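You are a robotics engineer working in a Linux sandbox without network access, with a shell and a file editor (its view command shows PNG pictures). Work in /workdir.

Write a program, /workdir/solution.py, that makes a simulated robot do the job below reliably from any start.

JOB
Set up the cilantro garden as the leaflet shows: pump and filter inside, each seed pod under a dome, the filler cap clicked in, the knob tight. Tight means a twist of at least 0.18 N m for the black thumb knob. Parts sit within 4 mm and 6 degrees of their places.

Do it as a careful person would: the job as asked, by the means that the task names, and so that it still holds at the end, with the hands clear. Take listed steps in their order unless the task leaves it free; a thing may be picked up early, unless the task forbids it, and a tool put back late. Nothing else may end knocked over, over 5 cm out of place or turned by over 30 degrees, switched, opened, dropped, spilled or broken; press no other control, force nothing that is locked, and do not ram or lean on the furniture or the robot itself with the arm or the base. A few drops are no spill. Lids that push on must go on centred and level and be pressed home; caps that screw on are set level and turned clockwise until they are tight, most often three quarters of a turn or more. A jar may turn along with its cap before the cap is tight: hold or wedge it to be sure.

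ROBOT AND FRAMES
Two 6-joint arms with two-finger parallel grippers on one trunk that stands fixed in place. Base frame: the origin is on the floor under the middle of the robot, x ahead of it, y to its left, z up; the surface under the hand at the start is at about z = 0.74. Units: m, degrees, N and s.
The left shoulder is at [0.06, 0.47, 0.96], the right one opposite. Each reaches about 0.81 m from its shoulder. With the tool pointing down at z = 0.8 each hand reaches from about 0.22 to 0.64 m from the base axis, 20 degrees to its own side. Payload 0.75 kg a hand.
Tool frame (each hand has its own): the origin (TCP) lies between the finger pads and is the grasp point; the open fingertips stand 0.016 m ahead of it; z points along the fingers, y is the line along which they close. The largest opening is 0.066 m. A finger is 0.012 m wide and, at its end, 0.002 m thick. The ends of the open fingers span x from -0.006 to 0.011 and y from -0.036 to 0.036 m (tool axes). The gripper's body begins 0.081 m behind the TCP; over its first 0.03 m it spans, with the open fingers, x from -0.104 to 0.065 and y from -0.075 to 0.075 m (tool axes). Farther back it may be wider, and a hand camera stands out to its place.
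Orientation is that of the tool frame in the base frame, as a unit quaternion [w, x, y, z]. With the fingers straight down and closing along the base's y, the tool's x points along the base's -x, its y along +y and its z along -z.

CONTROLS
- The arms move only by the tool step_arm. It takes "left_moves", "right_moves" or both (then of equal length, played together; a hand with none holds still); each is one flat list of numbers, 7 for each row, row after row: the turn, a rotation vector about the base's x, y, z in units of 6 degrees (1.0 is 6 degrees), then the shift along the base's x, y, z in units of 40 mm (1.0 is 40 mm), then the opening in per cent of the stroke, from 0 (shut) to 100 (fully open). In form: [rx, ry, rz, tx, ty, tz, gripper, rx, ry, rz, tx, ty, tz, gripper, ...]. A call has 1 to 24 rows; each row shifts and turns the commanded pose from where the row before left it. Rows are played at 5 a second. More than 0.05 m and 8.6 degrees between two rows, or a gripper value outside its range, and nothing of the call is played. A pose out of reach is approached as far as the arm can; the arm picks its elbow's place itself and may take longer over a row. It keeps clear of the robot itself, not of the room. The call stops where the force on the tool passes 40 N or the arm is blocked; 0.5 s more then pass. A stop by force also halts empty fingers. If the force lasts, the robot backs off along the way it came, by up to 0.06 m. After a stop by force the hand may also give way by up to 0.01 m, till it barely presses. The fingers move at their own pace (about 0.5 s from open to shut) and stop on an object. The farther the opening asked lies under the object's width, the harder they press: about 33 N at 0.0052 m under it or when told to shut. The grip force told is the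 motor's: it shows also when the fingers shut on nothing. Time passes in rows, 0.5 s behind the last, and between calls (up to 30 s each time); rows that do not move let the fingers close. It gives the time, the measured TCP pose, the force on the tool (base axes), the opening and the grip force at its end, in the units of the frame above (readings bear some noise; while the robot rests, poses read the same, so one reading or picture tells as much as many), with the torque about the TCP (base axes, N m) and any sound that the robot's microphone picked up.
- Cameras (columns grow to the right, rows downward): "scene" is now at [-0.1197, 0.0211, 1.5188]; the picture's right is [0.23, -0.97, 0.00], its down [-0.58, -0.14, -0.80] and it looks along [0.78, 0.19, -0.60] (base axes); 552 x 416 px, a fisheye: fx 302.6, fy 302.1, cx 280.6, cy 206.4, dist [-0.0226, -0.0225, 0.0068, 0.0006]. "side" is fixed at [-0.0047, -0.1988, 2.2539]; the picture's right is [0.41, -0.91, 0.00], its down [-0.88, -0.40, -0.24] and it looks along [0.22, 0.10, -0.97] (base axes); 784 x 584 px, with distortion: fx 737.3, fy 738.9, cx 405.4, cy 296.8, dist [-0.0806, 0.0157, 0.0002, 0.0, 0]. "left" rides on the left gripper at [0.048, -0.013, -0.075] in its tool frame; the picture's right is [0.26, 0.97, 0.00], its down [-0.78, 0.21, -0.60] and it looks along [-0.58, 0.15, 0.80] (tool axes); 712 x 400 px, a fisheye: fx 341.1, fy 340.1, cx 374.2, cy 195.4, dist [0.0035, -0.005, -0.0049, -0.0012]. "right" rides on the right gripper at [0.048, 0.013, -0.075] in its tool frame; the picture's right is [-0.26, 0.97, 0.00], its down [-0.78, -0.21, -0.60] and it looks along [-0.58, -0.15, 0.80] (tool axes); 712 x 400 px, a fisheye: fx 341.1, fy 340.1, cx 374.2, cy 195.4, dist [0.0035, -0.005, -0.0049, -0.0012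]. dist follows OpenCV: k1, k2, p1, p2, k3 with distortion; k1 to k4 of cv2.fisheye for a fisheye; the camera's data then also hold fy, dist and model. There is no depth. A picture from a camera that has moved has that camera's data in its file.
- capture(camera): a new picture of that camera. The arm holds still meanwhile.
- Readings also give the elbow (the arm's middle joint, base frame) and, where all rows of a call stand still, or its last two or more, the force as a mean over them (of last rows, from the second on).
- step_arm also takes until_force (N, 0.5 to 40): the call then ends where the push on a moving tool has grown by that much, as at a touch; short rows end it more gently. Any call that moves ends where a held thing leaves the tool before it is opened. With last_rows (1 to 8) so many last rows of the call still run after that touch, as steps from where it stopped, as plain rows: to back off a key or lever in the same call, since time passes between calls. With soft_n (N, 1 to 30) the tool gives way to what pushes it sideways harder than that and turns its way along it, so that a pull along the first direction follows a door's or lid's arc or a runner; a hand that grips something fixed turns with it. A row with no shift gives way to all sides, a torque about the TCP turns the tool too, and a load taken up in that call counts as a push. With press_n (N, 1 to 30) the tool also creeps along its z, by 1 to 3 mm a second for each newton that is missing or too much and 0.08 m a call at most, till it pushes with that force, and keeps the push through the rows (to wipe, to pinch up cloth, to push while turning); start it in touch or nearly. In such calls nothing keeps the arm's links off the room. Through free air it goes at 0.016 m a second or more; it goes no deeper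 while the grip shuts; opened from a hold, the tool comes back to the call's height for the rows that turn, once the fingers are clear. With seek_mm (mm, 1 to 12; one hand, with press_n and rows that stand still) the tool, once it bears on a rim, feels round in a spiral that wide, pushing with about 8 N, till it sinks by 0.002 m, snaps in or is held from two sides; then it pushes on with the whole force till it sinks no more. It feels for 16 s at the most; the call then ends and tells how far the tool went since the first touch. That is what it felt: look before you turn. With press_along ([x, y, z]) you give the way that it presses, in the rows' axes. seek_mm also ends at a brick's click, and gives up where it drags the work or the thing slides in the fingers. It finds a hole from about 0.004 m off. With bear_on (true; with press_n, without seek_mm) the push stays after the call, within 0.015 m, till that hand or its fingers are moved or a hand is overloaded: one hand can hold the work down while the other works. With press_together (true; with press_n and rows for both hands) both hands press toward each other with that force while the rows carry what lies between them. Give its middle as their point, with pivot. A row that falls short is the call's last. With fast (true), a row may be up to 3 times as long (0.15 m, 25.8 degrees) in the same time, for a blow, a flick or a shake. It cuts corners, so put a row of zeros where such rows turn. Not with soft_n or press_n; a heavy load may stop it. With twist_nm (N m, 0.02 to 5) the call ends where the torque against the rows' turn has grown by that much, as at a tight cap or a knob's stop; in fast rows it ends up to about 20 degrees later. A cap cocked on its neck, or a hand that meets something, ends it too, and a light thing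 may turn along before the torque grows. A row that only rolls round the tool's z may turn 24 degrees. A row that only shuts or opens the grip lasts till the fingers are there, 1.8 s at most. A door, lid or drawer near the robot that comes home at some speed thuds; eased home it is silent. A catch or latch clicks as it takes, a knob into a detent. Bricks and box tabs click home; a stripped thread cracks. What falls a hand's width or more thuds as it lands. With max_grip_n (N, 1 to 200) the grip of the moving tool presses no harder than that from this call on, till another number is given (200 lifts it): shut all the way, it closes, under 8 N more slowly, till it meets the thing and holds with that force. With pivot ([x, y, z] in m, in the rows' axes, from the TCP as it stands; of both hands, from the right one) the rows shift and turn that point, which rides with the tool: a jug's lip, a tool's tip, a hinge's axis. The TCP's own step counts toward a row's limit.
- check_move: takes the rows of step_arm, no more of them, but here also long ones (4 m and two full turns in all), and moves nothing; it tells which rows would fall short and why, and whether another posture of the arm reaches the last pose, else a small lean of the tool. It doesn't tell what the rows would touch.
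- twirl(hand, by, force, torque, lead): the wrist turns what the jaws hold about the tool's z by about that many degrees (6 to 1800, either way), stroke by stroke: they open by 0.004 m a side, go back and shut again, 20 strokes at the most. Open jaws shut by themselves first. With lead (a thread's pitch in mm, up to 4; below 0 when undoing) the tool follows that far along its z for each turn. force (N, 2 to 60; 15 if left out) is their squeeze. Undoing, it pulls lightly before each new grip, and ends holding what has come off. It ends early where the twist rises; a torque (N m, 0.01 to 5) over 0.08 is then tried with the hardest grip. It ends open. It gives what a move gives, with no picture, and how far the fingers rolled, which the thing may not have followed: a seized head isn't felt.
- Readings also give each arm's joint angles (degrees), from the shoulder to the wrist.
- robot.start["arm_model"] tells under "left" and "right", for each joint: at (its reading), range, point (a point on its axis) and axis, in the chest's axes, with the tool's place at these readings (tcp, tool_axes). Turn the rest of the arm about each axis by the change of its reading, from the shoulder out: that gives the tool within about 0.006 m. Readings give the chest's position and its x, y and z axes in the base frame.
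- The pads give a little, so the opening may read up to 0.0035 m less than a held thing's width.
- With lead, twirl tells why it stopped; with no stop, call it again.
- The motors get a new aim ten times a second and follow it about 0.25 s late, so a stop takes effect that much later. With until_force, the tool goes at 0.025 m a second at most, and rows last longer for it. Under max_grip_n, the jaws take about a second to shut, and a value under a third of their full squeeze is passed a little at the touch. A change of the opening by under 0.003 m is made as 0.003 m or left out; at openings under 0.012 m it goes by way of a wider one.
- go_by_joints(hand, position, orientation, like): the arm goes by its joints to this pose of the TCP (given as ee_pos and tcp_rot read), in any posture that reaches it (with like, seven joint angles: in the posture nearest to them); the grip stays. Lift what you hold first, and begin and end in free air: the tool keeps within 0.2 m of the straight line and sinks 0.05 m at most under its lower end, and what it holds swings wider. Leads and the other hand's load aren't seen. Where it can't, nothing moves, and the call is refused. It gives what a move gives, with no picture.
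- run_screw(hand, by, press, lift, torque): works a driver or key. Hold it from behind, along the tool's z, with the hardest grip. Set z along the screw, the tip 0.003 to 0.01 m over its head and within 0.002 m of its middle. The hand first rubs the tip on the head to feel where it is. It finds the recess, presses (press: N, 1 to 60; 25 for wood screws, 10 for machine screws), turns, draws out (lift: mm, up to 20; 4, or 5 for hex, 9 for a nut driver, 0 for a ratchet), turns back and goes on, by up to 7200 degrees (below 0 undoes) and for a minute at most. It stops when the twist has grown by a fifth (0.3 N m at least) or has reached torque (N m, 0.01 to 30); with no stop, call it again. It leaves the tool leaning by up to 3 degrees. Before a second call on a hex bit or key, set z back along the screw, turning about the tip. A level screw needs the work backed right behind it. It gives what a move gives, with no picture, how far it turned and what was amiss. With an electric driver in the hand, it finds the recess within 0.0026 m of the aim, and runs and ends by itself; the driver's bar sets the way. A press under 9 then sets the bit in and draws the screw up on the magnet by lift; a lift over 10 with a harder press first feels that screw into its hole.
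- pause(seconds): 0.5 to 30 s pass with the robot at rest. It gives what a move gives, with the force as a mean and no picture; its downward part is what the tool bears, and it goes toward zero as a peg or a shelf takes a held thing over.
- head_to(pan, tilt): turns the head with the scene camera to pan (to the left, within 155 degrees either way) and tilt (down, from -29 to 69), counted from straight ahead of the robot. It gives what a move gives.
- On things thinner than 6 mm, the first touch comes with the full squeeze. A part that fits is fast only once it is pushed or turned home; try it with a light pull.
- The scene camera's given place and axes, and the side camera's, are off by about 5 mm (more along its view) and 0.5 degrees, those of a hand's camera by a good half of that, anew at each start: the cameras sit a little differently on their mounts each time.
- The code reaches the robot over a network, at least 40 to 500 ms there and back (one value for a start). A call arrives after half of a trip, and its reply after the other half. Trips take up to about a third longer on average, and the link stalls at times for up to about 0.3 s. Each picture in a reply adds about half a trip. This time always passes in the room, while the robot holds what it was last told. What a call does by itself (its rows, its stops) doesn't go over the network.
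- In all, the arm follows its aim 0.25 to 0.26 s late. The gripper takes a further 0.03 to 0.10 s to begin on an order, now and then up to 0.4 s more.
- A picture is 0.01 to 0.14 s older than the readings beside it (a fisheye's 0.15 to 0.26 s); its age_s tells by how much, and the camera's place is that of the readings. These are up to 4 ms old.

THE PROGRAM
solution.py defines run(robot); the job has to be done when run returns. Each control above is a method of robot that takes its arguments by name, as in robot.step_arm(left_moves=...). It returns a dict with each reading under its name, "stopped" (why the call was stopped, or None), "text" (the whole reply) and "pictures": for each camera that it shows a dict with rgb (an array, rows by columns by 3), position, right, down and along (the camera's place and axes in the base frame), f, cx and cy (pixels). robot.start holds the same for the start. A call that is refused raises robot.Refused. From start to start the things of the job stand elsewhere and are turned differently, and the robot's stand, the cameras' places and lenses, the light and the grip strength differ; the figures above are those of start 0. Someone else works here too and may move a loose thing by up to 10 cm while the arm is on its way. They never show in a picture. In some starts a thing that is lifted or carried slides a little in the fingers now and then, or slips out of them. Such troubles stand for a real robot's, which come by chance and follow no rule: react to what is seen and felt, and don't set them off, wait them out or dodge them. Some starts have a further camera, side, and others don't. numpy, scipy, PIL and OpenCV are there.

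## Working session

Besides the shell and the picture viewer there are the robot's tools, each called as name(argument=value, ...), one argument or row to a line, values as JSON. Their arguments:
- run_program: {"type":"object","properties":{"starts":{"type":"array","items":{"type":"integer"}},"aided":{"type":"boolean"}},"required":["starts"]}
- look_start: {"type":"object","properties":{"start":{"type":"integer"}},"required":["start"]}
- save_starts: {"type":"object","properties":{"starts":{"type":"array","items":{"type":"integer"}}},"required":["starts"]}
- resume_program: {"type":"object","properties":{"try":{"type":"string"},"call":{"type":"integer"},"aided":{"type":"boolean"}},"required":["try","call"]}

Start 0 reads:
clock: 0.0
left_ee_pos: [0.3375, 0.1056, 1.0438]
left_tcp_rot: [-0.006, 0.003, 1.0, 0.009]
left_force: [0.2, -0.2, 0.4]
left_torque: [-0.01, 0.05, -0.02]
left_finger_gap: 0.066
left_grip_force: 0.2
left_joint angles: [52.7, 21.0, 0.0, 64.2, 0.0, 96.0, 52.4]
left_elbow: [0.1591, 0.34, 1.2189]
right_ee_pos: [0.3121, -0.1672, 1.0958]
right_tcp_rot: [-0.007, -0.001, 1.0, -0.007]
right_force: [-0.2, 0.3, 1.1]
right_torque: [0.02, 0.02, 0.0]
right_finger_gap: 0.066
right_grip_force: 0.1
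right_joint angles: [50.1, 8.1, 0.0, 73.0, 0.1, 100.0, 50.0]
right_elbow: [0.1248, -0.3921, 1.2492]
chest position: [0.0001, -0.0002, 0.9599]
chest axes: [[1.0, -0.0002, 0.0], [0.0002, 1.0, 0.0], [0.0, 0.0, 1.0]]
head pan, tilt: [13.6, 36.9]
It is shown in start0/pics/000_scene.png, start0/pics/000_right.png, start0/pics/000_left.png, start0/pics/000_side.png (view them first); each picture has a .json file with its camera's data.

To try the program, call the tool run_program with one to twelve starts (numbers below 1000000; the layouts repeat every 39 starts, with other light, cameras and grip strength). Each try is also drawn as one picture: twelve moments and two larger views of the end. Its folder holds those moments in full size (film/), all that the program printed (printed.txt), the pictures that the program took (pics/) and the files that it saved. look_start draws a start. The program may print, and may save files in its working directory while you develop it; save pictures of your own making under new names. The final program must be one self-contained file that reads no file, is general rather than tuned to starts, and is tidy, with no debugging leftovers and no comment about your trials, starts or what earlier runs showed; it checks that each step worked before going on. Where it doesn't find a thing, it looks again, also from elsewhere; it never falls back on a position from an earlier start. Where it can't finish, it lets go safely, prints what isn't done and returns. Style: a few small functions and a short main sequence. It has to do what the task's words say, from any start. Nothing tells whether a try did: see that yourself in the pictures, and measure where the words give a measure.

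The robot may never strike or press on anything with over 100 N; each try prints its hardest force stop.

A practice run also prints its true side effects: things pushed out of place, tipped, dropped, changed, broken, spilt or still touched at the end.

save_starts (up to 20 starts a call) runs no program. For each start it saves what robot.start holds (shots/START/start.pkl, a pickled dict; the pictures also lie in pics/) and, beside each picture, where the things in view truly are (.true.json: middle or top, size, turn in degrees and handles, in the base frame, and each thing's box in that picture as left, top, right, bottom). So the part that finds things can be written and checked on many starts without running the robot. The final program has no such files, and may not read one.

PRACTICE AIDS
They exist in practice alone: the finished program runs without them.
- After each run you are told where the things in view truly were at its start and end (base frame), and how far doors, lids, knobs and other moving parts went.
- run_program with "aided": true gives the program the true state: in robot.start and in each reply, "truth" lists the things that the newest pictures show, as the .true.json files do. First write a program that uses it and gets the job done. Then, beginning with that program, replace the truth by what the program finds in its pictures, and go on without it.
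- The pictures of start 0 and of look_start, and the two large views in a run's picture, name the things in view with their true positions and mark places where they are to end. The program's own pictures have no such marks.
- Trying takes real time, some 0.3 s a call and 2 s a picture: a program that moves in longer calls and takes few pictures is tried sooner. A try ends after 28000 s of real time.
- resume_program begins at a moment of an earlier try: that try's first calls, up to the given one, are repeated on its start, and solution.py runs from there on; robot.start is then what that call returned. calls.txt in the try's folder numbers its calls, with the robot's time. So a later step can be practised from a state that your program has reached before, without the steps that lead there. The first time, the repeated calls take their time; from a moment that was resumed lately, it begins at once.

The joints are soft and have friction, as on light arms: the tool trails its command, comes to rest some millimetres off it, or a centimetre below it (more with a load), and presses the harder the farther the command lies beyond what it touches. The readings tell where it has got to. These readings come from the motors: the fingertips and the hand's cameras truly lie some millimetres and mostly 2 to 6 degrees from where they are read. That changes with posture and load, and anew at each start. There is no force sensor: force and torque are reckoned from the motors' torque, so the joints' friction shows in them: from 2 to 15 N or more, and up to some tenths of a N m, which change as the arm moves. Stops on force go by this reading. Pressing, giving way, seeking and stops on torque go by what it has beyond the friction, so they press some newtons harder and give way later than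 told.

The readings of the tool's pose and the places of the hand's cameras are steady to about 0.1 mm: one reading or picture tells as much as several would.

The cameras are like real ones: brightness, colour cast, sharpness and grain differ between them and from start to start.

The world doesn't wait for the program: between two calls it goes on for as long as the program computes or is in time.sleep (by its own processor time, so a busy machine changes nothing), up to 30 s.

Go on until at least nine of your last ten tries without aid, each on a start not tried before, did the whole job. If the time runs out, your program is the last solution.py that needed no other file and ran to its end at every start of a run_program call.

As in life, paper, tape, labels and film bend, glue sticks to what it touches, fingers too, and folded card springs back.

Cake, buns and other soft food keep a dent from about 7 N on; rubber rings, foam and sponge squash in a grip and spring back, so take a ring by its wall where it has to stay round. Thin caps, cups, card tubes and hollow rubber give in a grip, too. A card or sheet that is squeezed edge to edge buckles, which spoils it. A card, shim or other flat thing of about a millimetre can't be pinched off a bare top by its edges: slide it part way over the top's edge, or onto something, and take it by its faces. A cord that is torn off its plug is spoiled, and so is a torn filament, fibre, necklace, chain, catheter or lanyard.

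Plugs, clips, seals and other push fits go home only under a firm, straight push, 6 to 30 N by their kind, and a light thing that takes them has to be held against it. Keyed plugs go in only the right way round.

```bash
cd /workdir; ls -laR . | head -60; cat start0/pics/*.json; nproc; free -g; python3 -V; pip list 2>/dev/null
```

```text
.:
total 16
drwxr-xr-x  4 agent agent 4096 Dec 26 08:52 .
drwxr-xr-x 22 root  root  4096 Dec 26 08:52 ..
drwxr-xr-x  2 agent agent 4096 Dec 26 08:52 pics
drwxr-xr-x  3 agent agent 4096 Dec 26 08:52 start0

./pics:
total 8
drwxr-xr-x 2 agent agent 4096 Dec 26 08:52 .
drwxr-xr-x 4 agent agent 4096 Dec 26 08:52 ..

./start0:
total 12
drwxr-xr-x 3 agent agent 4096 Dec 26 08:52 .
drwxr-xr-x 4 agent agent 4096 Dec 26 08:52 ..
drwxr-xr-x 2 agent agent 4096 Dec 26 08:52 pics

./start0/pics:
total 1880
drwxr-xr-x 2 agent agent   4096 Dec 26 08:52 .
drwxr-xr-x 3 agent agent   4096 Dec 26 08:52 ..
-rw-r--r-- 1 agent agent    271 Jan  1  1970 000_left.json
-rw-r--r-- 1 agent agent 432858 Jan  1  1970 000_left.png
-rw-r--r-- 1 agent agent    275 Jan  1  1970 000_right.json
-rw-r--r-- 1 agent agent 425118 Jan  1  1970 000_right.png
-rw-r--r-- 1 agent agent    276 Jan  1  1970 000_scene.json
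-rw-r--r-- 1 agent agent 318138 Jan  1  1970 000_scene.png
-rw-r--r-- 1 agent agent    273 Jan  1  1970 000_side.json
-rw-r--r-- 1 agent agent 720206 Jan  1  1970 000_side.png
{"position": [0.29, 0.0918, 1.119], "right": [-0.2496, 0.9682, 0.0195], "down": [0.7843, 0.1903, 0.5905], "along": [0.568, 0.1626, -0.8068], "f": 341.1, "cx": 374.2, "cy": 195.4, "fy": 340.1, "dist": [0.0035, -0.005, -0.0049, -0.0012], "model": "fisheye", "age_s": 0.177}{"position": [0.2651, -0.1545, 1.1701], "right": [0.2547, 0.9669, -0.0162], "down": [0.7838, -0.1966, 0.589], "along": [0.5663, -0.1627, -0.808], "f": 341.1, "cx": 374.2, "cy": 195.4, "fy": 340.1, "dist": [0.0035, -0.005, -0.0049, -0.0012], "model": "fisheye", "age_s": 0.17}{"position": [-0.1197, 0.0211, 1.5188], "right": [0.2344, -0.9721, 0.0], "down": [-0.5841, -0.1408, -0.7993], "along": [0.7771, 0.1873, -0.6009], "f": 302.6, "cx": 280.6, "cy": 206.4, "fy": 302.1, "dist": [-0.0226, -0.0225, 0.0068, 0.0006], "model": "fisheye", "age_s": 0.229}{"position": [-0.0047, -0.1988, 2.2539], "right": [0.4147, -0.91, 0.0], "down": [-0.8825, -0.4022, -0.2437], "along": [0.2218, 0.1011, -0.9698], "f": 737.3, "cx": 405.4, "cy": 296.8, "fy": 738.9, "dist": [-0.0806, 0.0157, 0.0002, 0.0, 0], "model": "radial", "age_s": 0.096}2
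               total        used        free      shared  buff/cache   available
Mem:               3           0           3           0           0           3
Swap:              0           0           0
Python 3.13.15
```

View /workdir/start0/pics/000_scene.png

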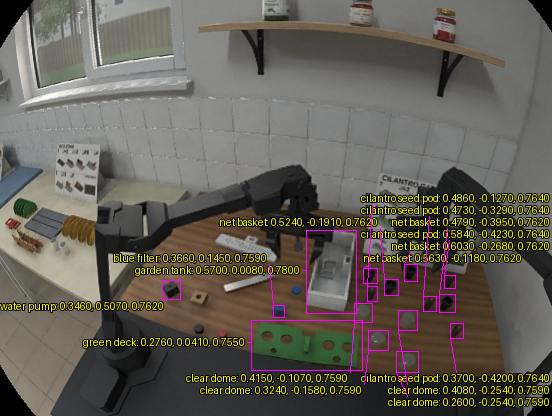

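View /workdir/start0/pics/000_right.png

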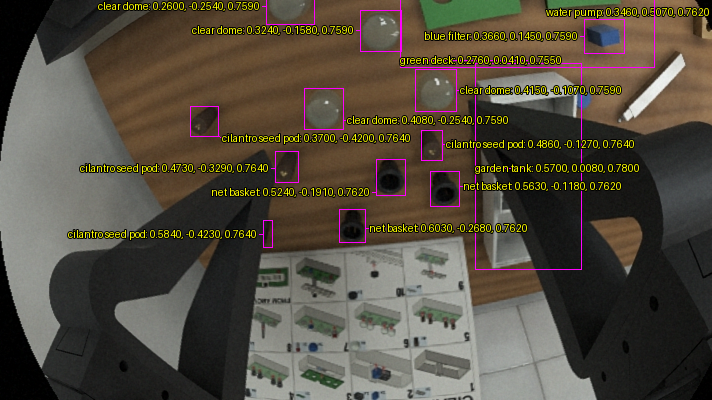

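View /workdir/start0/pics/000_left.png

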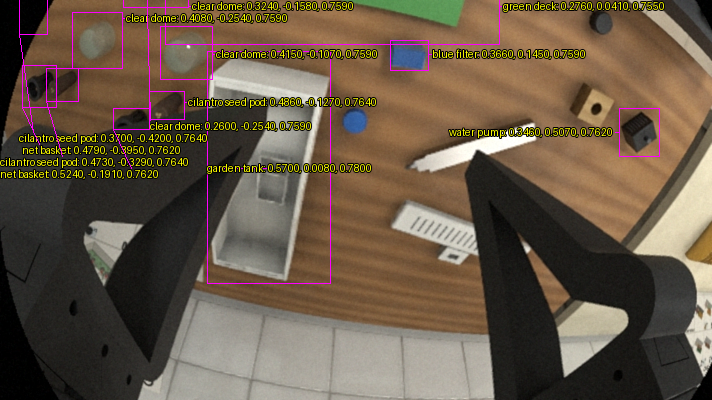

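View /workdir/start0/pics/000_side.png

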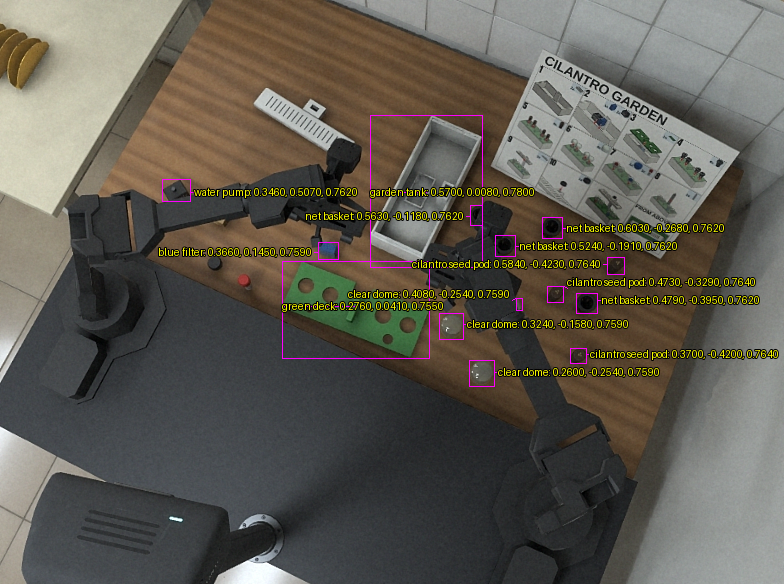

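save_starts(
  starts=[0,1,2,3,4,5,6,7,8,9,10,11],
)

```text
shots/0: start.pkl, pics/000_scene.true.json, pics/000_right.true.json, pics/000_left.true.json, pics/000_side.true.json
shots/1: start.pkl, pics/000_scene.true.json, pics/000_right.true.json, pics/000_left.true.json, pics/000_side.true.json
shots/2: start.pkl, pics/000_scene.true.json, pics/000_right.true.json, pics/000_left.true.json, pics/000_side.true.json
shots/3: start.pkl, pics/000_scene.true.json, pics/000_right.true.json, pics/000_left.true.json, pics/000_side.true.json
shots/4: start.pkl, pics/000_scene.true.json, pics/000_right.true.json, pics/000_left.true.json, pics/000_side.true.json
shots/5: start.pkl, pics/000_scene.true.json, pics/000_right.true.json, pics/000_left.true.json, pics/000_side.true.json
shots/6: start.pkl, pics/000_scene.true.json, pics/000_right.true.json, pics/000_left.true.json, pics/000_side.true.json
shots/7: start.pkl, pics/000_scene.true.json, pics/000_right.true.json, pics/000_left.true.json, pics/000_side.true.json
shots/8: start.pkl, pics/000_scene.true.json, pics/000_right.true.json, pics/000_left.true.json, pics/000_side.true.json
shots/9: start.pkl, pics/000_scene.true.json, pics/000_right.true.json, pics/000_left.true.json, pics/000_side.true.json
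shots/10: start.pkl, pics/000_scene.true.json, pics/000_right.true.json, pics/000_left.true.json, pics/000_side.true.json
shots/11: start.pkl, pics/000_scene.true.json, pics/000_right.true.json, pics/000_left.true.json, pics/000_side.true.json
```

```bash
cd /workdir; ls shots/0 shots/0/pics; for c in scene right left side; do echo $c; cat shots/0/pics/000_$c.true.json; echo; done; python3 -c "
import pickle
d=pickle.load(open('shots/0/start.pkl','rb'))
for k,v in d.items():
    if k=='pictures':
        for c,p in v.items(): print(c,{a:(b if a!='rgb' else b.shape) for a,b in p.items()})
    else: print(k,':',v)
"
```

```text
shots/0:
pics
start.pkl

shots/0/pics:
000_left.json
000_left.png
000_left.true.json
000_right.json
000_right.png
000_right.true.json
000_scene.json
000_scene.png
000_scene.true.json
000_side.json
000_side.png
000_side.true.json
scene
{"time_s": 0.0, "things": [{"name": "garden tank", "centre": [0.57, 0.008, 0.78], "size": [0.304, 0.12, 0.08], "yaw": 179.0, "tilt": 0, "foot_top_z": [0.74, 0.82], "box": [306, 230, 356, 313]}, {"name": "water pump", "centre": [0.346, 0.507, 0.762], "size": [0.044, 0.034, 0.044], "yaw": 147.0, "tilt": 0, "foot_top_z": [0.74, 0.784], "box": [162, 280, 180, 299]}, {"name": "blue filter", "centre": [0.366, 0.145, 0.759], "size": [0.02, 0.034, 0.038], "yaw": -172.0, "tilt": 0, "foot_top_z": [0.74, 0.778], "box": [273, 305, 284, 317]}, {"name": "green deck", "centre": [0.276, 0.041, 0.755], "size": [0.291, 0.107, 0.03], "yaw": -87.0, "tilt": 0, "foot_top_z": [0.74, 0.77], "box": [251, 320, 362, 370]}, {"name": "net basket", "centre": [0.563, -0.118, 0.762], "size": [0.041, 0.041, 0.044], "yaw": -110.0, "tilt": 0, "foot_top_z": [0.74, 0.784], "box": [363, 268, 377, 283]}, {"name": "cilantro seed pod", "centre": [0.37, -0.42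, 0.764], "size": [0.026, 0.026, 0.048], "yaw": 2.0, "tilt": 0, "foot_top_z": [0.74, 0.788], "box": [450, 323, 463, 338]}, {"name": "clear dome", "centre": [0.415, -0.107, 0.759], "size": [0.049, 0.049, 0.038], "yaw": 64.0, "tilt": 0, "foot_top_z": [0.74, 0.778], "box": [354, 303, 372, 322]}, {"name": "net basket", "centre": [0.603, -0.268, 0.762], "size": [0.041, 0.041, 0.044], "yaw": -125.0, "tilt": 0, "foot_top_z": [0.74, 0.784], "box": [404, 264, 417, 281]}, {"name": "cilantro seed pod", "centre": [0.584, -0.423, 0.764], "size": [0.026, 0.026, 0.048], "yaw": -41.0, "tilt": 0, "foot_top_z": [0.74, 0.788], "box": [444, 275, 455, 288]}, {"name": "clear dome", "centre": [0.408, -0.254, 0.759], "size": [0.049, 0.049, 0.038], "yaw": -40.0, "tilt": 0, "foot_top_z": [0.74, 0.778], "box": [398, 310, 417, 330]}, {"name": "net basket", "centre": [0.479, -0.395, 0.762], "size": [0.041, 0.041, 0.044], "yaw": -3.0, "tilt": 0, "foot_top_z": [0.74, 0.784], "box": [439, 294, 455, 312]}, {"name": "cilantro seed pod", "centre": [0.473, -0.329, 0.764], "size": [0.026, 0.026, 0.048], "yaw": -31.0, "tilt": 0, "foot_top_z": [0.74, 0.788], "box": [423, 296, 436, 311]}, {"name": "clear dome", "centre": [0.26, -0.254, 0.759], "size": [0.049, 0.049, 0.038], "yaw": 86.0, "tilt": 0, "foot_top_z": [0.74, 0.778], "box": [396, 351, 418, 372]}, {"name": "net basket", "centre": [0.524, -0.191, 0.762], "size": [0.041, 0.041, 0.044], "yaw": -57.0, "tilt": 0, "foot_top_z": [0.74, 0.784], "box": [384, 279, 398, 295]}, {"name": "cilantro seed pod", "centre": [0.486, -0.127, 0.764], "size": [0.026, 0.026, 0.048], "yaw": -118.0, "tilt": 0, "foot_top_z": [0.74, 0.788], "box": [367, 286, 377, 301]}, {"name": "clear dome", "centre": [0.324, -0.158, 0.759], "size": [0.049, 0.049, 0.038], "yaw": -176.0, "tilt":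 0, "foot_top_z": [0.74, 0.778], "box": [368, 330, 388, 350]}]}
right
{"time_s": 0.0, "things": [{"name": "garden tank", "centre": [0.57, 0.008, 0.78], "size": [0.304, 0.12, 0.08], "yaw": 179.0, "tilt": 0, "foot_top_z": [0.74, 0.82], "box": [475, 63, 581, 269]}, {"name": "water pump", "centre": [0.346, 0.507, 0.762], "size": [0.044, 0.034, 0.044], "yaw": 147.0, "tilt": 0, "foot_top_z": [0.74, 0.784], "box": [715, 13, 733, 46]}, {"name": "blue filter", "centre": [0.366, 0.145, 0.759], "size": [0.02, 0.034, 0.038], "yaw": -172.0, "tilt": 0, "foot_top_z": [0.74, 0.778], "box": [584, 19, 624, 53]}, {"name": "green deck", "centre": [0.276, 0.041, 0.755], "size": [0.291, 0.107, 0.03], "yaw": -87.0, "tilt": 0, "foot_top_z": [0.74, 0.77], "box": [400, -113, 654, 67]}, {"name": "net basket", "centre": [0.563, -0.118, 0.762], "size": [0.041, 0.041, 0.044], "yaw": -110.0, "tilt": 0, "foot_top_z": [0.74, 0.784], "box": [430, 171, 459, 206]}, {"name": "cilantro seed pod", "centre": [0.37, -0.42, 0.764], "size": [0.026, 0.026, 0.048], "yaw": 2.0, "tilt": 0, "foot_top_z": [0.74, 0.788], "box": [190, 106, 218, 136]}, {"name": "clear dome", "centre": [0.415, -0.107, 0.759], "size": [0.049, 0.049, 0.038], "yaw": 64.0, "tilt": 0, "foot_top_z": [0.74, 0.778], "box": [415, 69, 456, 111]}, {"name": "net basket", "centre": [0.603, -0.268, 0.762], "size": [0.041, 0.041, 0.044], "yaw": -125.0, "tilt": 0, "foot_top_z": [0.74, 0.784], "box": [339, 209, 365, 242]}, {"name": "cilantro seed pod", "centre": [0.584, -0.423, 0.764], "size": [0.026, 0.026, 0.048], "yaw": -41.0, "tilt": 0, "foot_top_z": [0.74, 0.788], "box": [263, 220, 272, 247]}, {"name": "clear dome", "centre": [0.408, -0.254, 0.759], "size": [0.049, 0.049, 0.038], "yaw": -40.0, "tilt": 0, "foot_top_z": [0.74, 0.778], "box": [304, 88, 343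, 129]}, {"name": "net basket", "centre": [0.479, -0.395, 0.762], "size": [0.041, 0.041, 0.044], "yaw": -3.0, "tilt": 0, "foot_top_z": [0.74, 0.784]}, {"name": "cilantro seed pod", "centre": [0.473, -0.329, 0.764], "size": [0.026, 0.026, 0.048], "yaw": -31.0, "tilt": 0, "foot_top_z": [0.74, 0.788], "box": [275, 151, 298, 182]}, {"name": "clear dome", "centre": [0.26, -0.254, 0.759], "size": [0.049, 0.049, 0.038], "yaw": 86.0, "tilt": 0, "foot_top_z": [0.74, 0.778], "box": [266, -20, 314, 24]}, {"name": "net basket", "centre": [0.524, -0.191, 0.762], "size": [0.041, 0.041, 0.044], "yaw": -57.0, "tilt": 0, "foot_top_z": [0.74, 0.784], "box": [376, 159, 405, 195]}, {"name": "cilantro seed pod", "centre": [0.486, -0.127, 0.764], "size": [0.026, 0.026, 0.048], "yaw": -118.0, "tilt": 0, "foot_top_z": [0.74, 0.788], "box": [421, 130, 442, 160]}, {"name": "clear dome", "centre": [0.324, -0.158, 0.759], "size": [0.049, 0.049, 0.038], "yaw": -176.0, "tilt": 0, "foot_top_z": [0.74, 0.778], "box": [360, 10, 401, 51]}]}
left
{"time_s": 0.0, "things": [{"name": "garden tank", "centre": [0.57, 0.008, 0.78], "size": [0.304, 0.12, 0.08], "yaw": 179.0, "tilt": 0, "foot_top_z": [0.74, 0.82], "box": [207, 51, 330, 283]}, {"name": "water pump", "centre": [0.346, 0.507, 0.762], "size": [0.044, 0.034, 0.044], "yaw": 147.0, "tilt": 0, "foot_top_z": [0.74, 0.784], "box": [619, 108, 659, 156]}, {"name": "blue filter", "centre": [0.366, 0.145, 0.759], "size": [0.02, 0.034, 0.038], "yaw": -172.0, "tilt": 0, "foot_top_z": [0.74, 0.778], "box": [390, 40, 428, 70]}, {"name": "green deck", "centre": [0.276, 0.041, 0.755], "size": [0.291, 0.107, 0.03], "yaw": -87.0, "tilt": 0, "foot_top_z": [0.74, 0.77], "box": [165, -116, 499, 44]}, {"name": "net basket", "centre": [0.563, -0.118, 0.762], "size": [0.041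, 0.041, 0.044], "yaw": -110.0, "tilt": 0, "foot_top_z": [0.74, 0.784]}, {"name": "cilantro seed pod", "centre": [0.37, -0.42, 0.764], "size": [0.026, 0.026, 0.048], "yaw": 2.0, "tilt": 0, "foot_top_z": [0.74, 0.788], "box": [19, -1, 47, 34]}, {"name": "clear dome", "centre": [0.415, -0.107, 0.759], "size": [0.049, 0.049, 0.038], "yaw": 64.0, "tilt": 0, "foot_top_z": [0.74, 0.778], "box": [160, 26, 212, 79]}, {"name": "net basket", "centre": [0.603, -0.268, 0.762], "size": [0.041, 0.041, 0.044], "yaw": -125.0, "tilt": 0, "foot_top_z": [0.74, 0.784]}, {"name": "cilantro seed pod", "centre": [0.584, -0.423, 0.764], "size": [0.026, 0.026, 0.048], "yaw": -41.0, "tilt": 0, "foot_top_z": [0.74, 0.788]}, {"name": "clear dome", "centre": [0.408, -0.254, 0.759], "size": [0.049, 0.049, 0.038], "yaw": -40.0, "tilt": 0, "foot_top_z": [0.74, 0.778], "box": [72, 12, 122, 68]}, {"name": "net basket", "centre": [0.479, -0.395, 0.762], "size": [0.041, 0.041, 0.044], "yaw": -3.0, "tilt": 0, "foot_top_z": [0.74, 0.784], "box": [22, 65, 56, 107]}, {"name": "cilantro seed pod", "centre": [0.473, -0.329, 0.764], "size": [0.026, 0.026, 0.048], "yaw": -31.0, "tilt": 0, "foot_top_z": [0.74, 0.788], "box": [46, 68, 78, 101]}, {"name": "clear dome", "centre": [0.26, -0.254, 0.759], "size": [0.049, 0.049, 0.038], "yaw": 86.0, "tilt": 0, "foot_top_z": [0.74, 0.778], "box": [65, -106, 146, -26]}, {"name": "net basket", "centre": [0.524, -0.191, 0.762], "size": [0.041, 0.041, 0.044], "yaw": -57.0, "tilt": 0, "foot_top_z": [0.74, 0.784], "box": [113, 108, 149, 129]}, {"name": "cilantro seed pod", "centre": [0.486, -0.127, 0.764], "size": [0.026, 0.026, 0.048], "yaw": -118.0, "tilt": 0, "foot_top_z": [0.74, 0.788], "box": [149, 91, 184, 119]}, {"name": "clear dome", "centre": [0.324, -0.158, 0.759], "size":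 [0.049, 0.049, 0.038], "yaw": -176.0, "tilt": 0, "foot_top_z": [0.74, 0.778], "box": [123, -54, 188, 7]}]}
side
{"time_s": 0.0, "things": [{"name": "garden tank", "centre": [0.57, 0.008, 0.78], "size": [0.304, 0.12, 0.08], "yaw": 179.0, "tilt": 0, "foot_top_z": [0.74, 0.82], "box": [370, 115, 482, 267]}, {"name": "water pump", "centre": [0.346, 0.507, 0.762], "size": [0.044, 0.034, 0.044], "yaw": 147.0, "tilt": 0, "foot_top_z": [0.74, 0.784], "box": [162, 179, 190, 201]}, {"name": "blue filter", "centre": [0.366, 0.145, 0.759], "size": [0.02, 0.034, 0.038], "yaw": -172.0, "tilt": 0, "foot_top_z": [0.74, 0.778], "box": [318, 242, 338, 259]}, {"name": "green deck", "centre": [0.276, 0.041, 0.755], "size": [0.291, 0.107, 0.03], "yaw": -87.0, "tilt": 0, "foot_top_z": [0.74, 0.77], "box": [282, 261, 429, 358]}, {"name": "net basket", "centre": [0.563, -0.118, 0.762], "size": [0.041, 0.041, 0.044], "yaw": -110.0, "tilt": 0, "foot_top_z": [0.74, 0.784], "box": [470, 205, 482, 225]}, {"name": "cilantro seed pod", "centre": [0.37, -0.42, 0.764], "size": [0.026, 0.026, 0.048], "yaw": 2.0, "tilt": 0, "foot_top_z": [0.74, 0.788], "box": [570, 348, 586, 363]}, {"name": "clear dome", "centre": [0.415, -0.107, 0.759], "size": [0.049, 0.049, 0.038], "yaw": 64.0, "tilt": 0, "foot_top_z": [0.74, 0.778]}, {"name": "net basket", "centre": [0.603, -0.268, 0.762], "size": [0.041, 0.041, 0.044], "yaw": -125.0, "tilt": 0, "foot_top_z": [0.74, 0.784], "box": [542, 217, 562, 238]}, {"name": "cilantro seed pod", "centre": [0.584, -0.423, 0.764], "size": [0.026, 0.026, 0.048], "yaw": -41.0, "tilt": 0, "foot_top_z": [0.74, 0.788], "box": [607, 257, 624, 274]}, {"name": "clear dome", "centre": [0.408, -0.254, 0.759], "size": [0.049, 0.049, 0.038], "yaw": -40.0, "tilt": 0, "foot_top_z": [0.74, 0.778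], "box": [516, 298, 522, 310]}, {"name": "net basket", "centre": [0.479, -0.395, 0.762], "size": [0.041, 0.041, 0.044], "yaw": -3.0, "tilt": 0, "foot_top_z": [0.74, 0.784], "box": [576, 293, 597, 313]}, {"name": "cilantro seed pod", "centre": [0.473, -0.329, 0.764], "size": [0.026, 0.026, 0.048], "yaw": -31.0, "tilt": 0, "foot_top_z": [0.74, 0.788], "box": [547, 286, 563, 302]}, {"name": "clear dome", "centre": [0.26, -0.254, 0.759], "size": [0.049, 0.049, 0.038], "yaw": 86.0, "tilt": 0, "foot_top_z": [0.74, 0.778], "box": [469, 360, 494, 386]}, {"name": "net basket", "centre": [0.524, -0.191, 0.762], "size": [0.041, 0.041, 0.044], "yaw": -57.0, "tilt": 0, "foot_top_z": [0.74, 0.784], "box": [495, 235, 515, 256]}, {"name": "cilantro seed pod", "centre": [0.486, -0.127, 0.764], "size": [0.026, 0.026, 0.048], "yaw": -118.0, "tilt": 0, "foot_top_z": [0.74, 0.788]}, {"name": "clear dome", "centre": [0.324, -0.158, 0.759], "size": [0.049, 0.049, 0.038], "yaw": -176.0, "tilt": 0, "foot_top_z": [0.74, 0.778], "box": [439, 313, 463, 339]}]}
stopped : None
text : clock: 0.0
left_ee_pos: [0.3375, 0.1056, 1.0438]
left_tcp_rot: [-0.006, 0.003, 1.0, 0.009]
left_force: [0.2, -0.2, 0.4]
left_torque: [-0.01, 0.05, -0.02]
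left_finger_gap: 0.066
left_grip_force: 0.2
left_joint angles: [52.7, 21.0, 0.0, 64.2, 0.0, 96.0, 52.4]
left_elbow: [0.1591, 0.34, 1.2189]
right_ee_pos: [0.3121, -0.1672, 1.0958]
right_tcp_rot: [-0.007, -0.001, 1.0, -0.007]
right_force: [-0.2, 0.3, 1.1]
right_torque: [0.02, 0.02, 0.0]
right_finger_gap: 0.066
right_grip_force: 0.1
right_joint angles: [50.1, 8.1, 0.0, 73.0, 0.1, 100.0, 50.0]
right_elbow: [0.1248, -0.3921, 1.2492]
chest position: [0.0001, -0.0002, 0.9599]
chest axes: [[1.0, -0.0002, 0.0], [0.0002, 1.0, 0.0], [0.0, 0.0, 1.0]]
head pan, tilt: [13.6, 36.9]
clock : 0.0
left_ee_pos : [0.3375, 0.1056, 1.0438]
left_tcp_rot : [-0.006, 0.003, 1.0, 0.009]
left_force : [0.2, -0.2, 0.4]
left_torque : [-0.01, 0.05, -0.02]
left_finger_gap : 0.066
left_grip_force : 0.2
left_joint angles : [52.7, 21.0, 0.0, 64.2, 0.0, 96.0, 52.4]
left_elbow : [0.1591, 0.34, 1.2189]
right_ee_pos : [0.3121, -0.1672, 1.0958]
right_tcp_rot : [-0.007, -0.001, 1.0, -0.007]
right_force : [-0.2, 0.3, 1.1]
right_torque : [0.02, 0.02, 0.0]
right_finger_gap : 0.066
right_grip_force : 0.1
right_joint angles : [50.1, 8.1, 0.0, 73.0, 0.1, 100.0, 50.0]
right_elbow : [0.1248, -0.3921, 1.2492]
chest position : [0.0001, -0.0002, 0.9599]
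chest axes : [[1.0, -0.0002, 0.0], [0.0002, 1.0, 0.0], [0.0, 0.0, 1.0]]
head pan, tilt : [13.6, 36.9]
scene {'position': array([-0.1197,  0.0211,  1.5188]), 'right': array([ 0.2344, -0.9721,  0.    ]), 'down': array([-0.5841, -0.1408, -0.7993]), 'along': array([ 0.7771,  0.1873, -0.6009]), 'f': 302.6, 'cx': 280.6, 'cy': 206.4, 'fy': 302.1, 'dist': array([-0.0226, -0.0225,  0.0068,  0.0006]), 'model': 'fisheye', 'age_s': 0.229, 'rgb': (416, 552, 3)}
right {'position': array([ 0.2651, -0.1545,  1.1701]), 'right': array([ 0.2547,  0.9669, -0.0162]), 'down': array([ 0.7838, -0.1966,  0.589 ]), 'along': array([ 0.5663, -0.1627, -0.808 ]), 'f': 341.1, 'cx': 374.2, 'cy': 195.4, 'fy': 340.1, 'dist': array([ 0.0035, -0.005 , -0.0049, -0.0012]), 'model': 'fisheye', 'age_s': 0.17, 'rgb': (400, 712, 3)}
left {'position': array([0.29  , 0.0918, 1.119 ]), 'right': array([-0.2496,  0.9682,  0.0195]), 'down': array([0.7843, 0.1903, 0.5905]), 'along': array([ 0.568 ,  0.1626, -0.8068]), 'f': 341.1, 'cx': 374.2, 'cy': 195.4, 'fy': 340.1, 'dist': array([ 0.0035, -0.005 , -0.0049, -0.0012]), 'model': 'fisheye', 'age_s': 0.177, 'rgb': (400, 712, 3)}
side {'position': array([-0.0047, -0.1988,  2.2539]), 'right': array([ 0.4147, -0.91  ,  0.    ]), 'down': array([-0.8825, -0.4022, -0.2437]), 'along': array([ 0.2218,  0.1011, -0.9698]), 'f': 737.3, 'cx': 405.4, 'cy': 296.8, 'fy': 738.9, 'dist': array([-0.0806,  0.0157,  0.0002,  0.    ,  0.    ]), 'model': 'radial', 'age_s': 0.096, 'rgb': (584, 784, 3)}
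arm_model : {'left': {'at': [52.73, 21.0, 0.0, 64.23, 0.0, 95.99, 52.37], 'range': [[-175.0, 175.0], [-104.0, 70.0], [0.0, 0.0], [2.0, 178.0], [-175.0, 175.0], [-105.0, 126.0], [-175.0, 175.0]], 'point': [[0.06, 0.47, -0.048], [0.06, 0.47, 0.0], [0.06, 0.47, 0.0], [0.1588, 0.3402, 0.2587], [0.2795, 0.1816, 0.2754], [0.3398, 0.1023, 0.2837], [0.3385, 0.1041, 0.179]], 'axis': [[0.0, 0.0, -1.0], [0.7958, 0.6056, 0.0], [0.0, 0.0, 0.0], [0.7958, 0.6056, 0.0], [-0.6035, 0.793, -0.0832], [0.7958, 0.6056, 0.0], [0.0129, -0.0169, 0.9998]], 'slides': [False, False, False, False, False, False, False], 'tcp': [0.3373, 0.1057, 0.084], 'tool_axes': [[-0.9999, 0.0054, 0.0122], [0.0056, 0.9998, 0.0168], [-0.0121, 0.0169, -0.9998]]}, 'right': {'at': [50.15, 8.11, 0.0, 72.95, 0.12, 100.04, 49.99], 'range': [[-175.0, 175.0], [-104.0, 70.0], [0.0, 0.0], [2.0, 178.0], [-175.0, 175.0], [-105.0, 126.0], [-175.0, 175.0]], 'point': [[0.06, -0.47, -0.0481], [0.06, -0.47, 0.0], [0.06, -0.47, 0.0], [0.1249, -0.3923, 0.2886], [0.2515, -0.2406, 0.3197], [0.3148, -0.1648, 0.3352], [0.3133, -0.1662, 0.2305]], 'axis': [[0.0, 0.0, 1.0], [-0.7677, 0.6408, 0.0], [0.0, 0.0, 0.0], [-0.7677, 0.6408, 0.0], [0.633, 0.7584, 0.1554], [-0.7679, 0.6406, 0.0021], [-0.0139, -0.0134, -0.9998]], 'slides': [False, False, False, False, False, False, False], 'tcp': [0.3121, -0.1674, 0.1355], 'tool_axes': [[-0.9999, -0.0022, 0.0132], [-0.0024, 0.9999, -0.0133], [-0.0131, -0.0134, -0.9998]]}}
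```

look_start(
  start=1,
)

```text
clock: 0.0
left_ee_pos: [0.3377, 0.1042, 1.0227]
left_tcp_rot: [-0.007, 0.002, 1.0, 0.01]
left_force: [-0.4, 0.8, 0.3]
left_torque: [0.0, -0.02, 0.02]
left_finger_gap: 0.066
left_grip_force: 0.1
left_joint angles: [52.8, 21.2, 0.0, 68.0, 0.0, 92.2, 52.5]
left_elbow: [0.159, 0.339, 1.2181]
right_ee_pos: [0.3767, -0.1786, 0.9672]
right_tcp_rot: [-0.008, -0.002, 1.0, -0.007]
right_force: [0.1, -0.5, 0.7]
right_torque: [-0.01, -0.03, -0.02]
right_finger_gap: 0.066
right_grip_force: 0.0
right_joint angles: [42.6, 16.4, 0.0, 86.0, 0.0, 78.9, 42.4]
right_elbow: [0.1639, -0.374, 1.2309]
chest position: [0.0001, -0.0, 0.9599]
chest axes: [[1.0, 0.0, 0.0], [0.0, 1.0, 0.0], [0.0, 0.0, 1.0]]
head pan, tilt: [-20.7, 44.3]
pictures: runs/002_start1/pics/000_scene.png, runs/002_start1/pics/000_right.png, runs/002_start1/pics/000_left.png, runs/002_start1/pics/000_side.png
```

View /workdir/shots/0/pics/000_side.png

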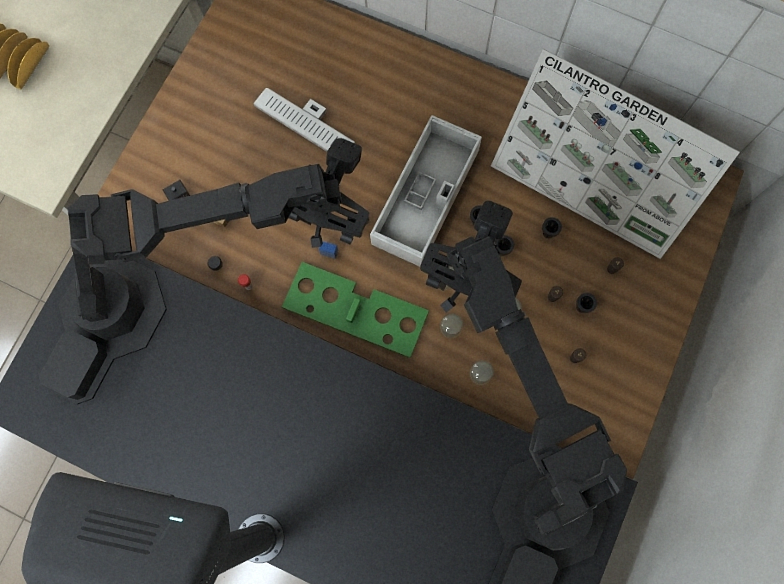

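View /workdir/runs/002_start1/pics/000_side.png

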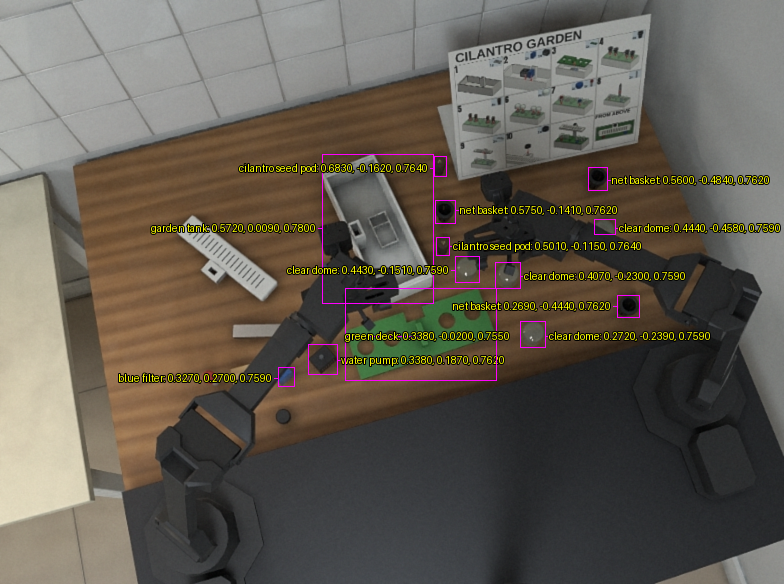

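```bash
cd /workdir; ls -R runs | head -30; mkdir -p tmp; python3 -c "
from PIL import Image
ims=[Image.open(f'shots/{i}/pics/000_scene.png') for i in range(12)]
print([i.size for i in ims])
W=552;H=416
m=Image.new('RGB',(W*3,H*4))
for k,i in enumerate(ims): m.paste(i,((k%3)*W,(k//3)*H))
m.save('tmp/scenes.png')
"
```

```text
runs:
002_start1

runs/002_start1:
pics

runs/002_start1/pics:
000_left.json
000_left.png
000_right.json
000_right.png
000_scene.json
000_scene.png
000_side.json
000_side.png
[(552, 416), (552, 416), (552, 416), (552, 416), (552, 416), (552, 416), (552, 416), (552, 416), (552, 416), (552, 416), (552, 416), (552, 416)]
```

View /workdir/tmp/scenes.png

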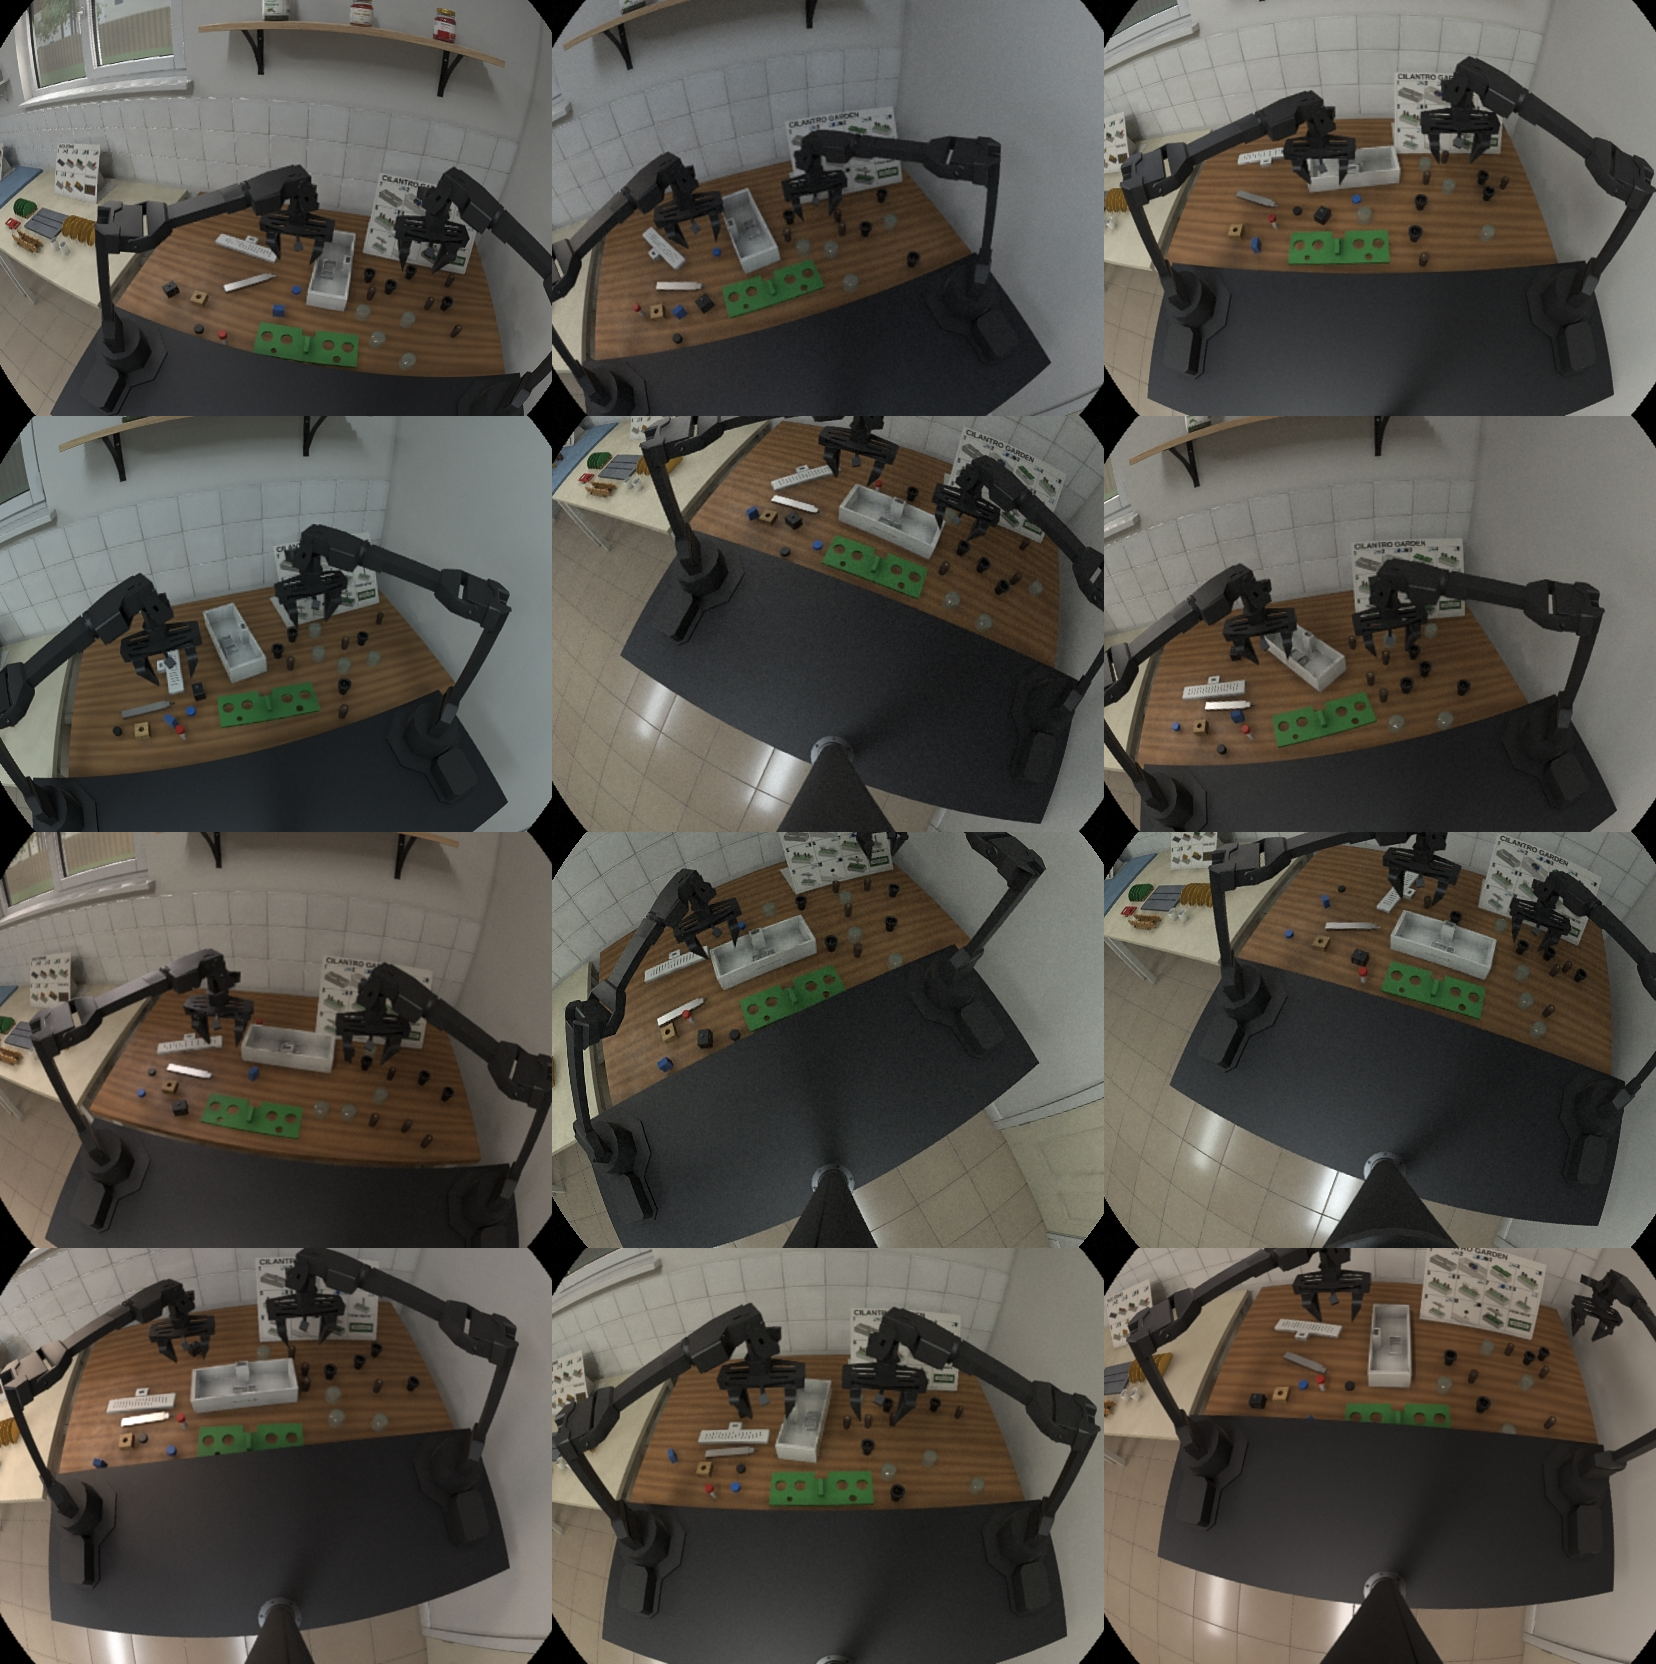

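```bash
cd /workdir; mkdir -p dev; cat > dev/cam.py <<'EOF'
import numpy as np, json, cv2, pickle
from PIL import Image
def load(path):
    d=json.load(open(path.replace('.png','.json')))
    for k in ('position','right','down','along','dist'): d[k]=np.array(d[k],float)
    d['rgb']=np.array(Image.open(path).convert('RGB'))
    return d
def project(p,P):
    P=np.asarray(P,float)-p['position']
    x,y,z=P@p['right'],P@p['down'],P@p['along']
    k=p['dist']
    if p['model']=='fisheye':
        r=np.hypot(x,y)+1e-12; t=np.arctan2(r,z); t2=t*t
        s=t*(1+t2*(k[0]+t2*(k[1]+t2*(k[2]+t2*k[3]))))/r
        return np.stack([p['cx']+p['f']*x*s,p['cy']+p['fy']*y*s],-1)
    x=x/z;y=y/z;r2=x*x+y*y;s=1+r2*(k[0]+r2*(k[1]+r2*k[4]))
    return np.stack([p['cx']+p['f']*(x*s+2*k[2]*x*y+k[3]*(r2+2*x*x)),p['cy']+p['fy']*(y*s+k[2]*(r2+2*y*y)+2*k[3]*x*y)],-1)
def rays(p,uv):
    uv=np.asarray(uv,float); x=(uv[...,0]-p['cx'])/p['f']; y=(uv[...,1]-p['cy'])/p['fy']; k=p['dist']
    if p['model']=='fisheye':
        d=np.hypot(x,y)+1e-12;t=d.copy()
        for _ in range(12):
            t2=t*t;t=d/(1+t2*(k[0]+t2*(k[1]+t2*(k[2]+t2*k[3]))))
        s=np.sin(t)/d; v=np.stack([x*s,y*s,np.cos(t)],-1)
    else:
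        a,b=x.copy(),y.copy()
        for _ in range(12):
            r2=a*a+b*b;s=1+r2*(k[0]+r2*(k[1]+r2*k[4]))
            a,b=(x-2*k[2]*a*b-k[3]*(r2+2*a*a))/s,(y-k[2]*(r2+2*b*b)-2*k[3]*a*b)/s
        v=np.stack([a,b,np.ones_like(a)],-1); v/=np.linalg.norm(v,axis=-1,keepdims=True)
    return v@np.array([p['right'],p['down'],p['along']])
def hit(p,uv,z):
    r=rays(p,uv); t=(z-p['position'][2])/r[...,2]
    return p['position']+r*t[...,None]
def ortho(p,z,x0,x1,y0,y1,res):
    xs=np.arange(x1,x0,-res); ys=np.arange(y1,y0,-res)
    X,Y=np.meshgrid(xs,ys,indexing='ij')
    uv=project(p,np.stack([X,Y,np.full_like(X,z)],-1)).astype(np.float32)
    return cv2.remap(p['rgb'],uv[...,0],uv[...,1],cv2.INTER_CUBIC)
def tri(ps,uvs):
    A=np.zeros((3,3));b=np.zeros(3)
    for p,uv in zip(ps,uvs):
        r=rays(p,np.array(uv,float));M=np.eye(3)-np.outer(r,r);A+=M;b+=M@p['position']
    return np.linalg.solve(A,b)
EOF
cd dev; python3 -c "
from cam import *
s=load('../shots/0/pics/000_side.png'); c=load('../shots/0/pics/000_scene.png')
print(hit(s,[492,168],0.74),hit(s,[661,258],0.74))
print(tri([s,c],[(542,50),(379,172)]))
for i in range(12):
    t=json.load(open(f'../shots/{i}/pics/000_side.true.json'))['things']
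    print(i,[(x['name'],x['centre'][:2],x['yaw']) for x in t if x['name'] in('garden tank','green deck','water pump','blue filter')], len(t), set(x['name'] for x in t)-{'garden tank','green deck','water pump','blue filter','net basket','clear dome','cilantro seed pod'})
"
```

```text
[ 0.68939196 -0.0939822   0.74      ] [ 0.65002763 -0.50918062  0.74      ]
[ 0.8427184  -0.10727537  0.99435056]
0 [('garden tank', [0.57, 0.008], 179.0), ('water pump', [0.346, 0.507], 147.0), ('blue filter', [0.366, 0.145], -172.0), ('green deck', [0.276, 0.041], -87.0)] 16 set()
1 [('garden tank', [0.572, 0.009], 8.0), ('water pump', [0.338, 0.187], -63.0), ('blue filter', [0.327, 0.27], -154.0), ('green deck', [0.338, -0.02], -87.0)] 16 set()
2 [('garden tank', [0.59, 0.084], 97.0), ('water pump', [0.406, 0.168], 151.0), ('blue filter', [0.294, 0.364], 95.0), ('green deck', [0.301, 0.114], -88.0)] 16 set()
3 [('garden tank', [0.621, -0.083], -171.0), ('water pump', [0.446, 0.06], -176.0), ('blue filter', [0.357, 0.156], -42.0), ('green deck', [0.354, -0.133], -95.0)] 16 set()
4 [('garden tank', [0.468, 0.085], -95.0), ('water pump', [0.357, 0.365], 67.0), ('blue filter', [0.339, 0.506], 59.0), ('green deck', [0.307, 0.08], -90.0)] 16 set()
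5 [('garden tank', [0.584, 0.098], -142.0), ('water pump', [0.64, 0.347], 179.0), ('blue filter', [0.369, 0.315], 12.0), ('green deck', [0.33, 0.055], -83.0)] 16 set()
6 [('garden tank', [0.613, 0.088], 87.0), ('water pump', [0.321, 0.383], 113.0), ('blue filter', [0.493, 0.187], -118.0), ('green deck', [0.344, 0.164], -91.0)] 16 set()
7 [('garden tank', [0.451, -0.106], -93.0), ('water pump', [0.268, 0.146], -20.0), ('blue filter', [0.254, 0.286], -171.0), ('green deck', [0.276, -0.125], -94.0)] 16 set()
8 [('garden tank', [0.45, 0.036], -92.0), ('water pump', [0.324, 0.259], -94.0), ('blue filter', [0.524, 0.471], -43.0), ('green deck', [0.3, 0.023], -88.0)] 16 set()
9 [('garden tank', [0.427, 0.03], -90.0), ('water pump', [0.633, 0.193], -51.0), ('blue filter', [0.228, 0.486], 164.0), ('green deck', [0.249, 0.027], -95.0)] 16 set()
10 [('garden tank', [0.535, 0.086], -8.0), ('water pump', [0.588, 0.311], -64.0), ('blue filter', [0.394, 0.536], 116.0), ('green deck', [0.288, 0.034], -89.0)] 16 set()
11 [('garden tank', [0.497, 0.039], 3.0), ('water pump', [0.269, 0.422], -92.0), ('blue filter', [0.2, 0.24], 45.0), ('green deck', [0.234, 0.0], -86.0)] 16 set()
```

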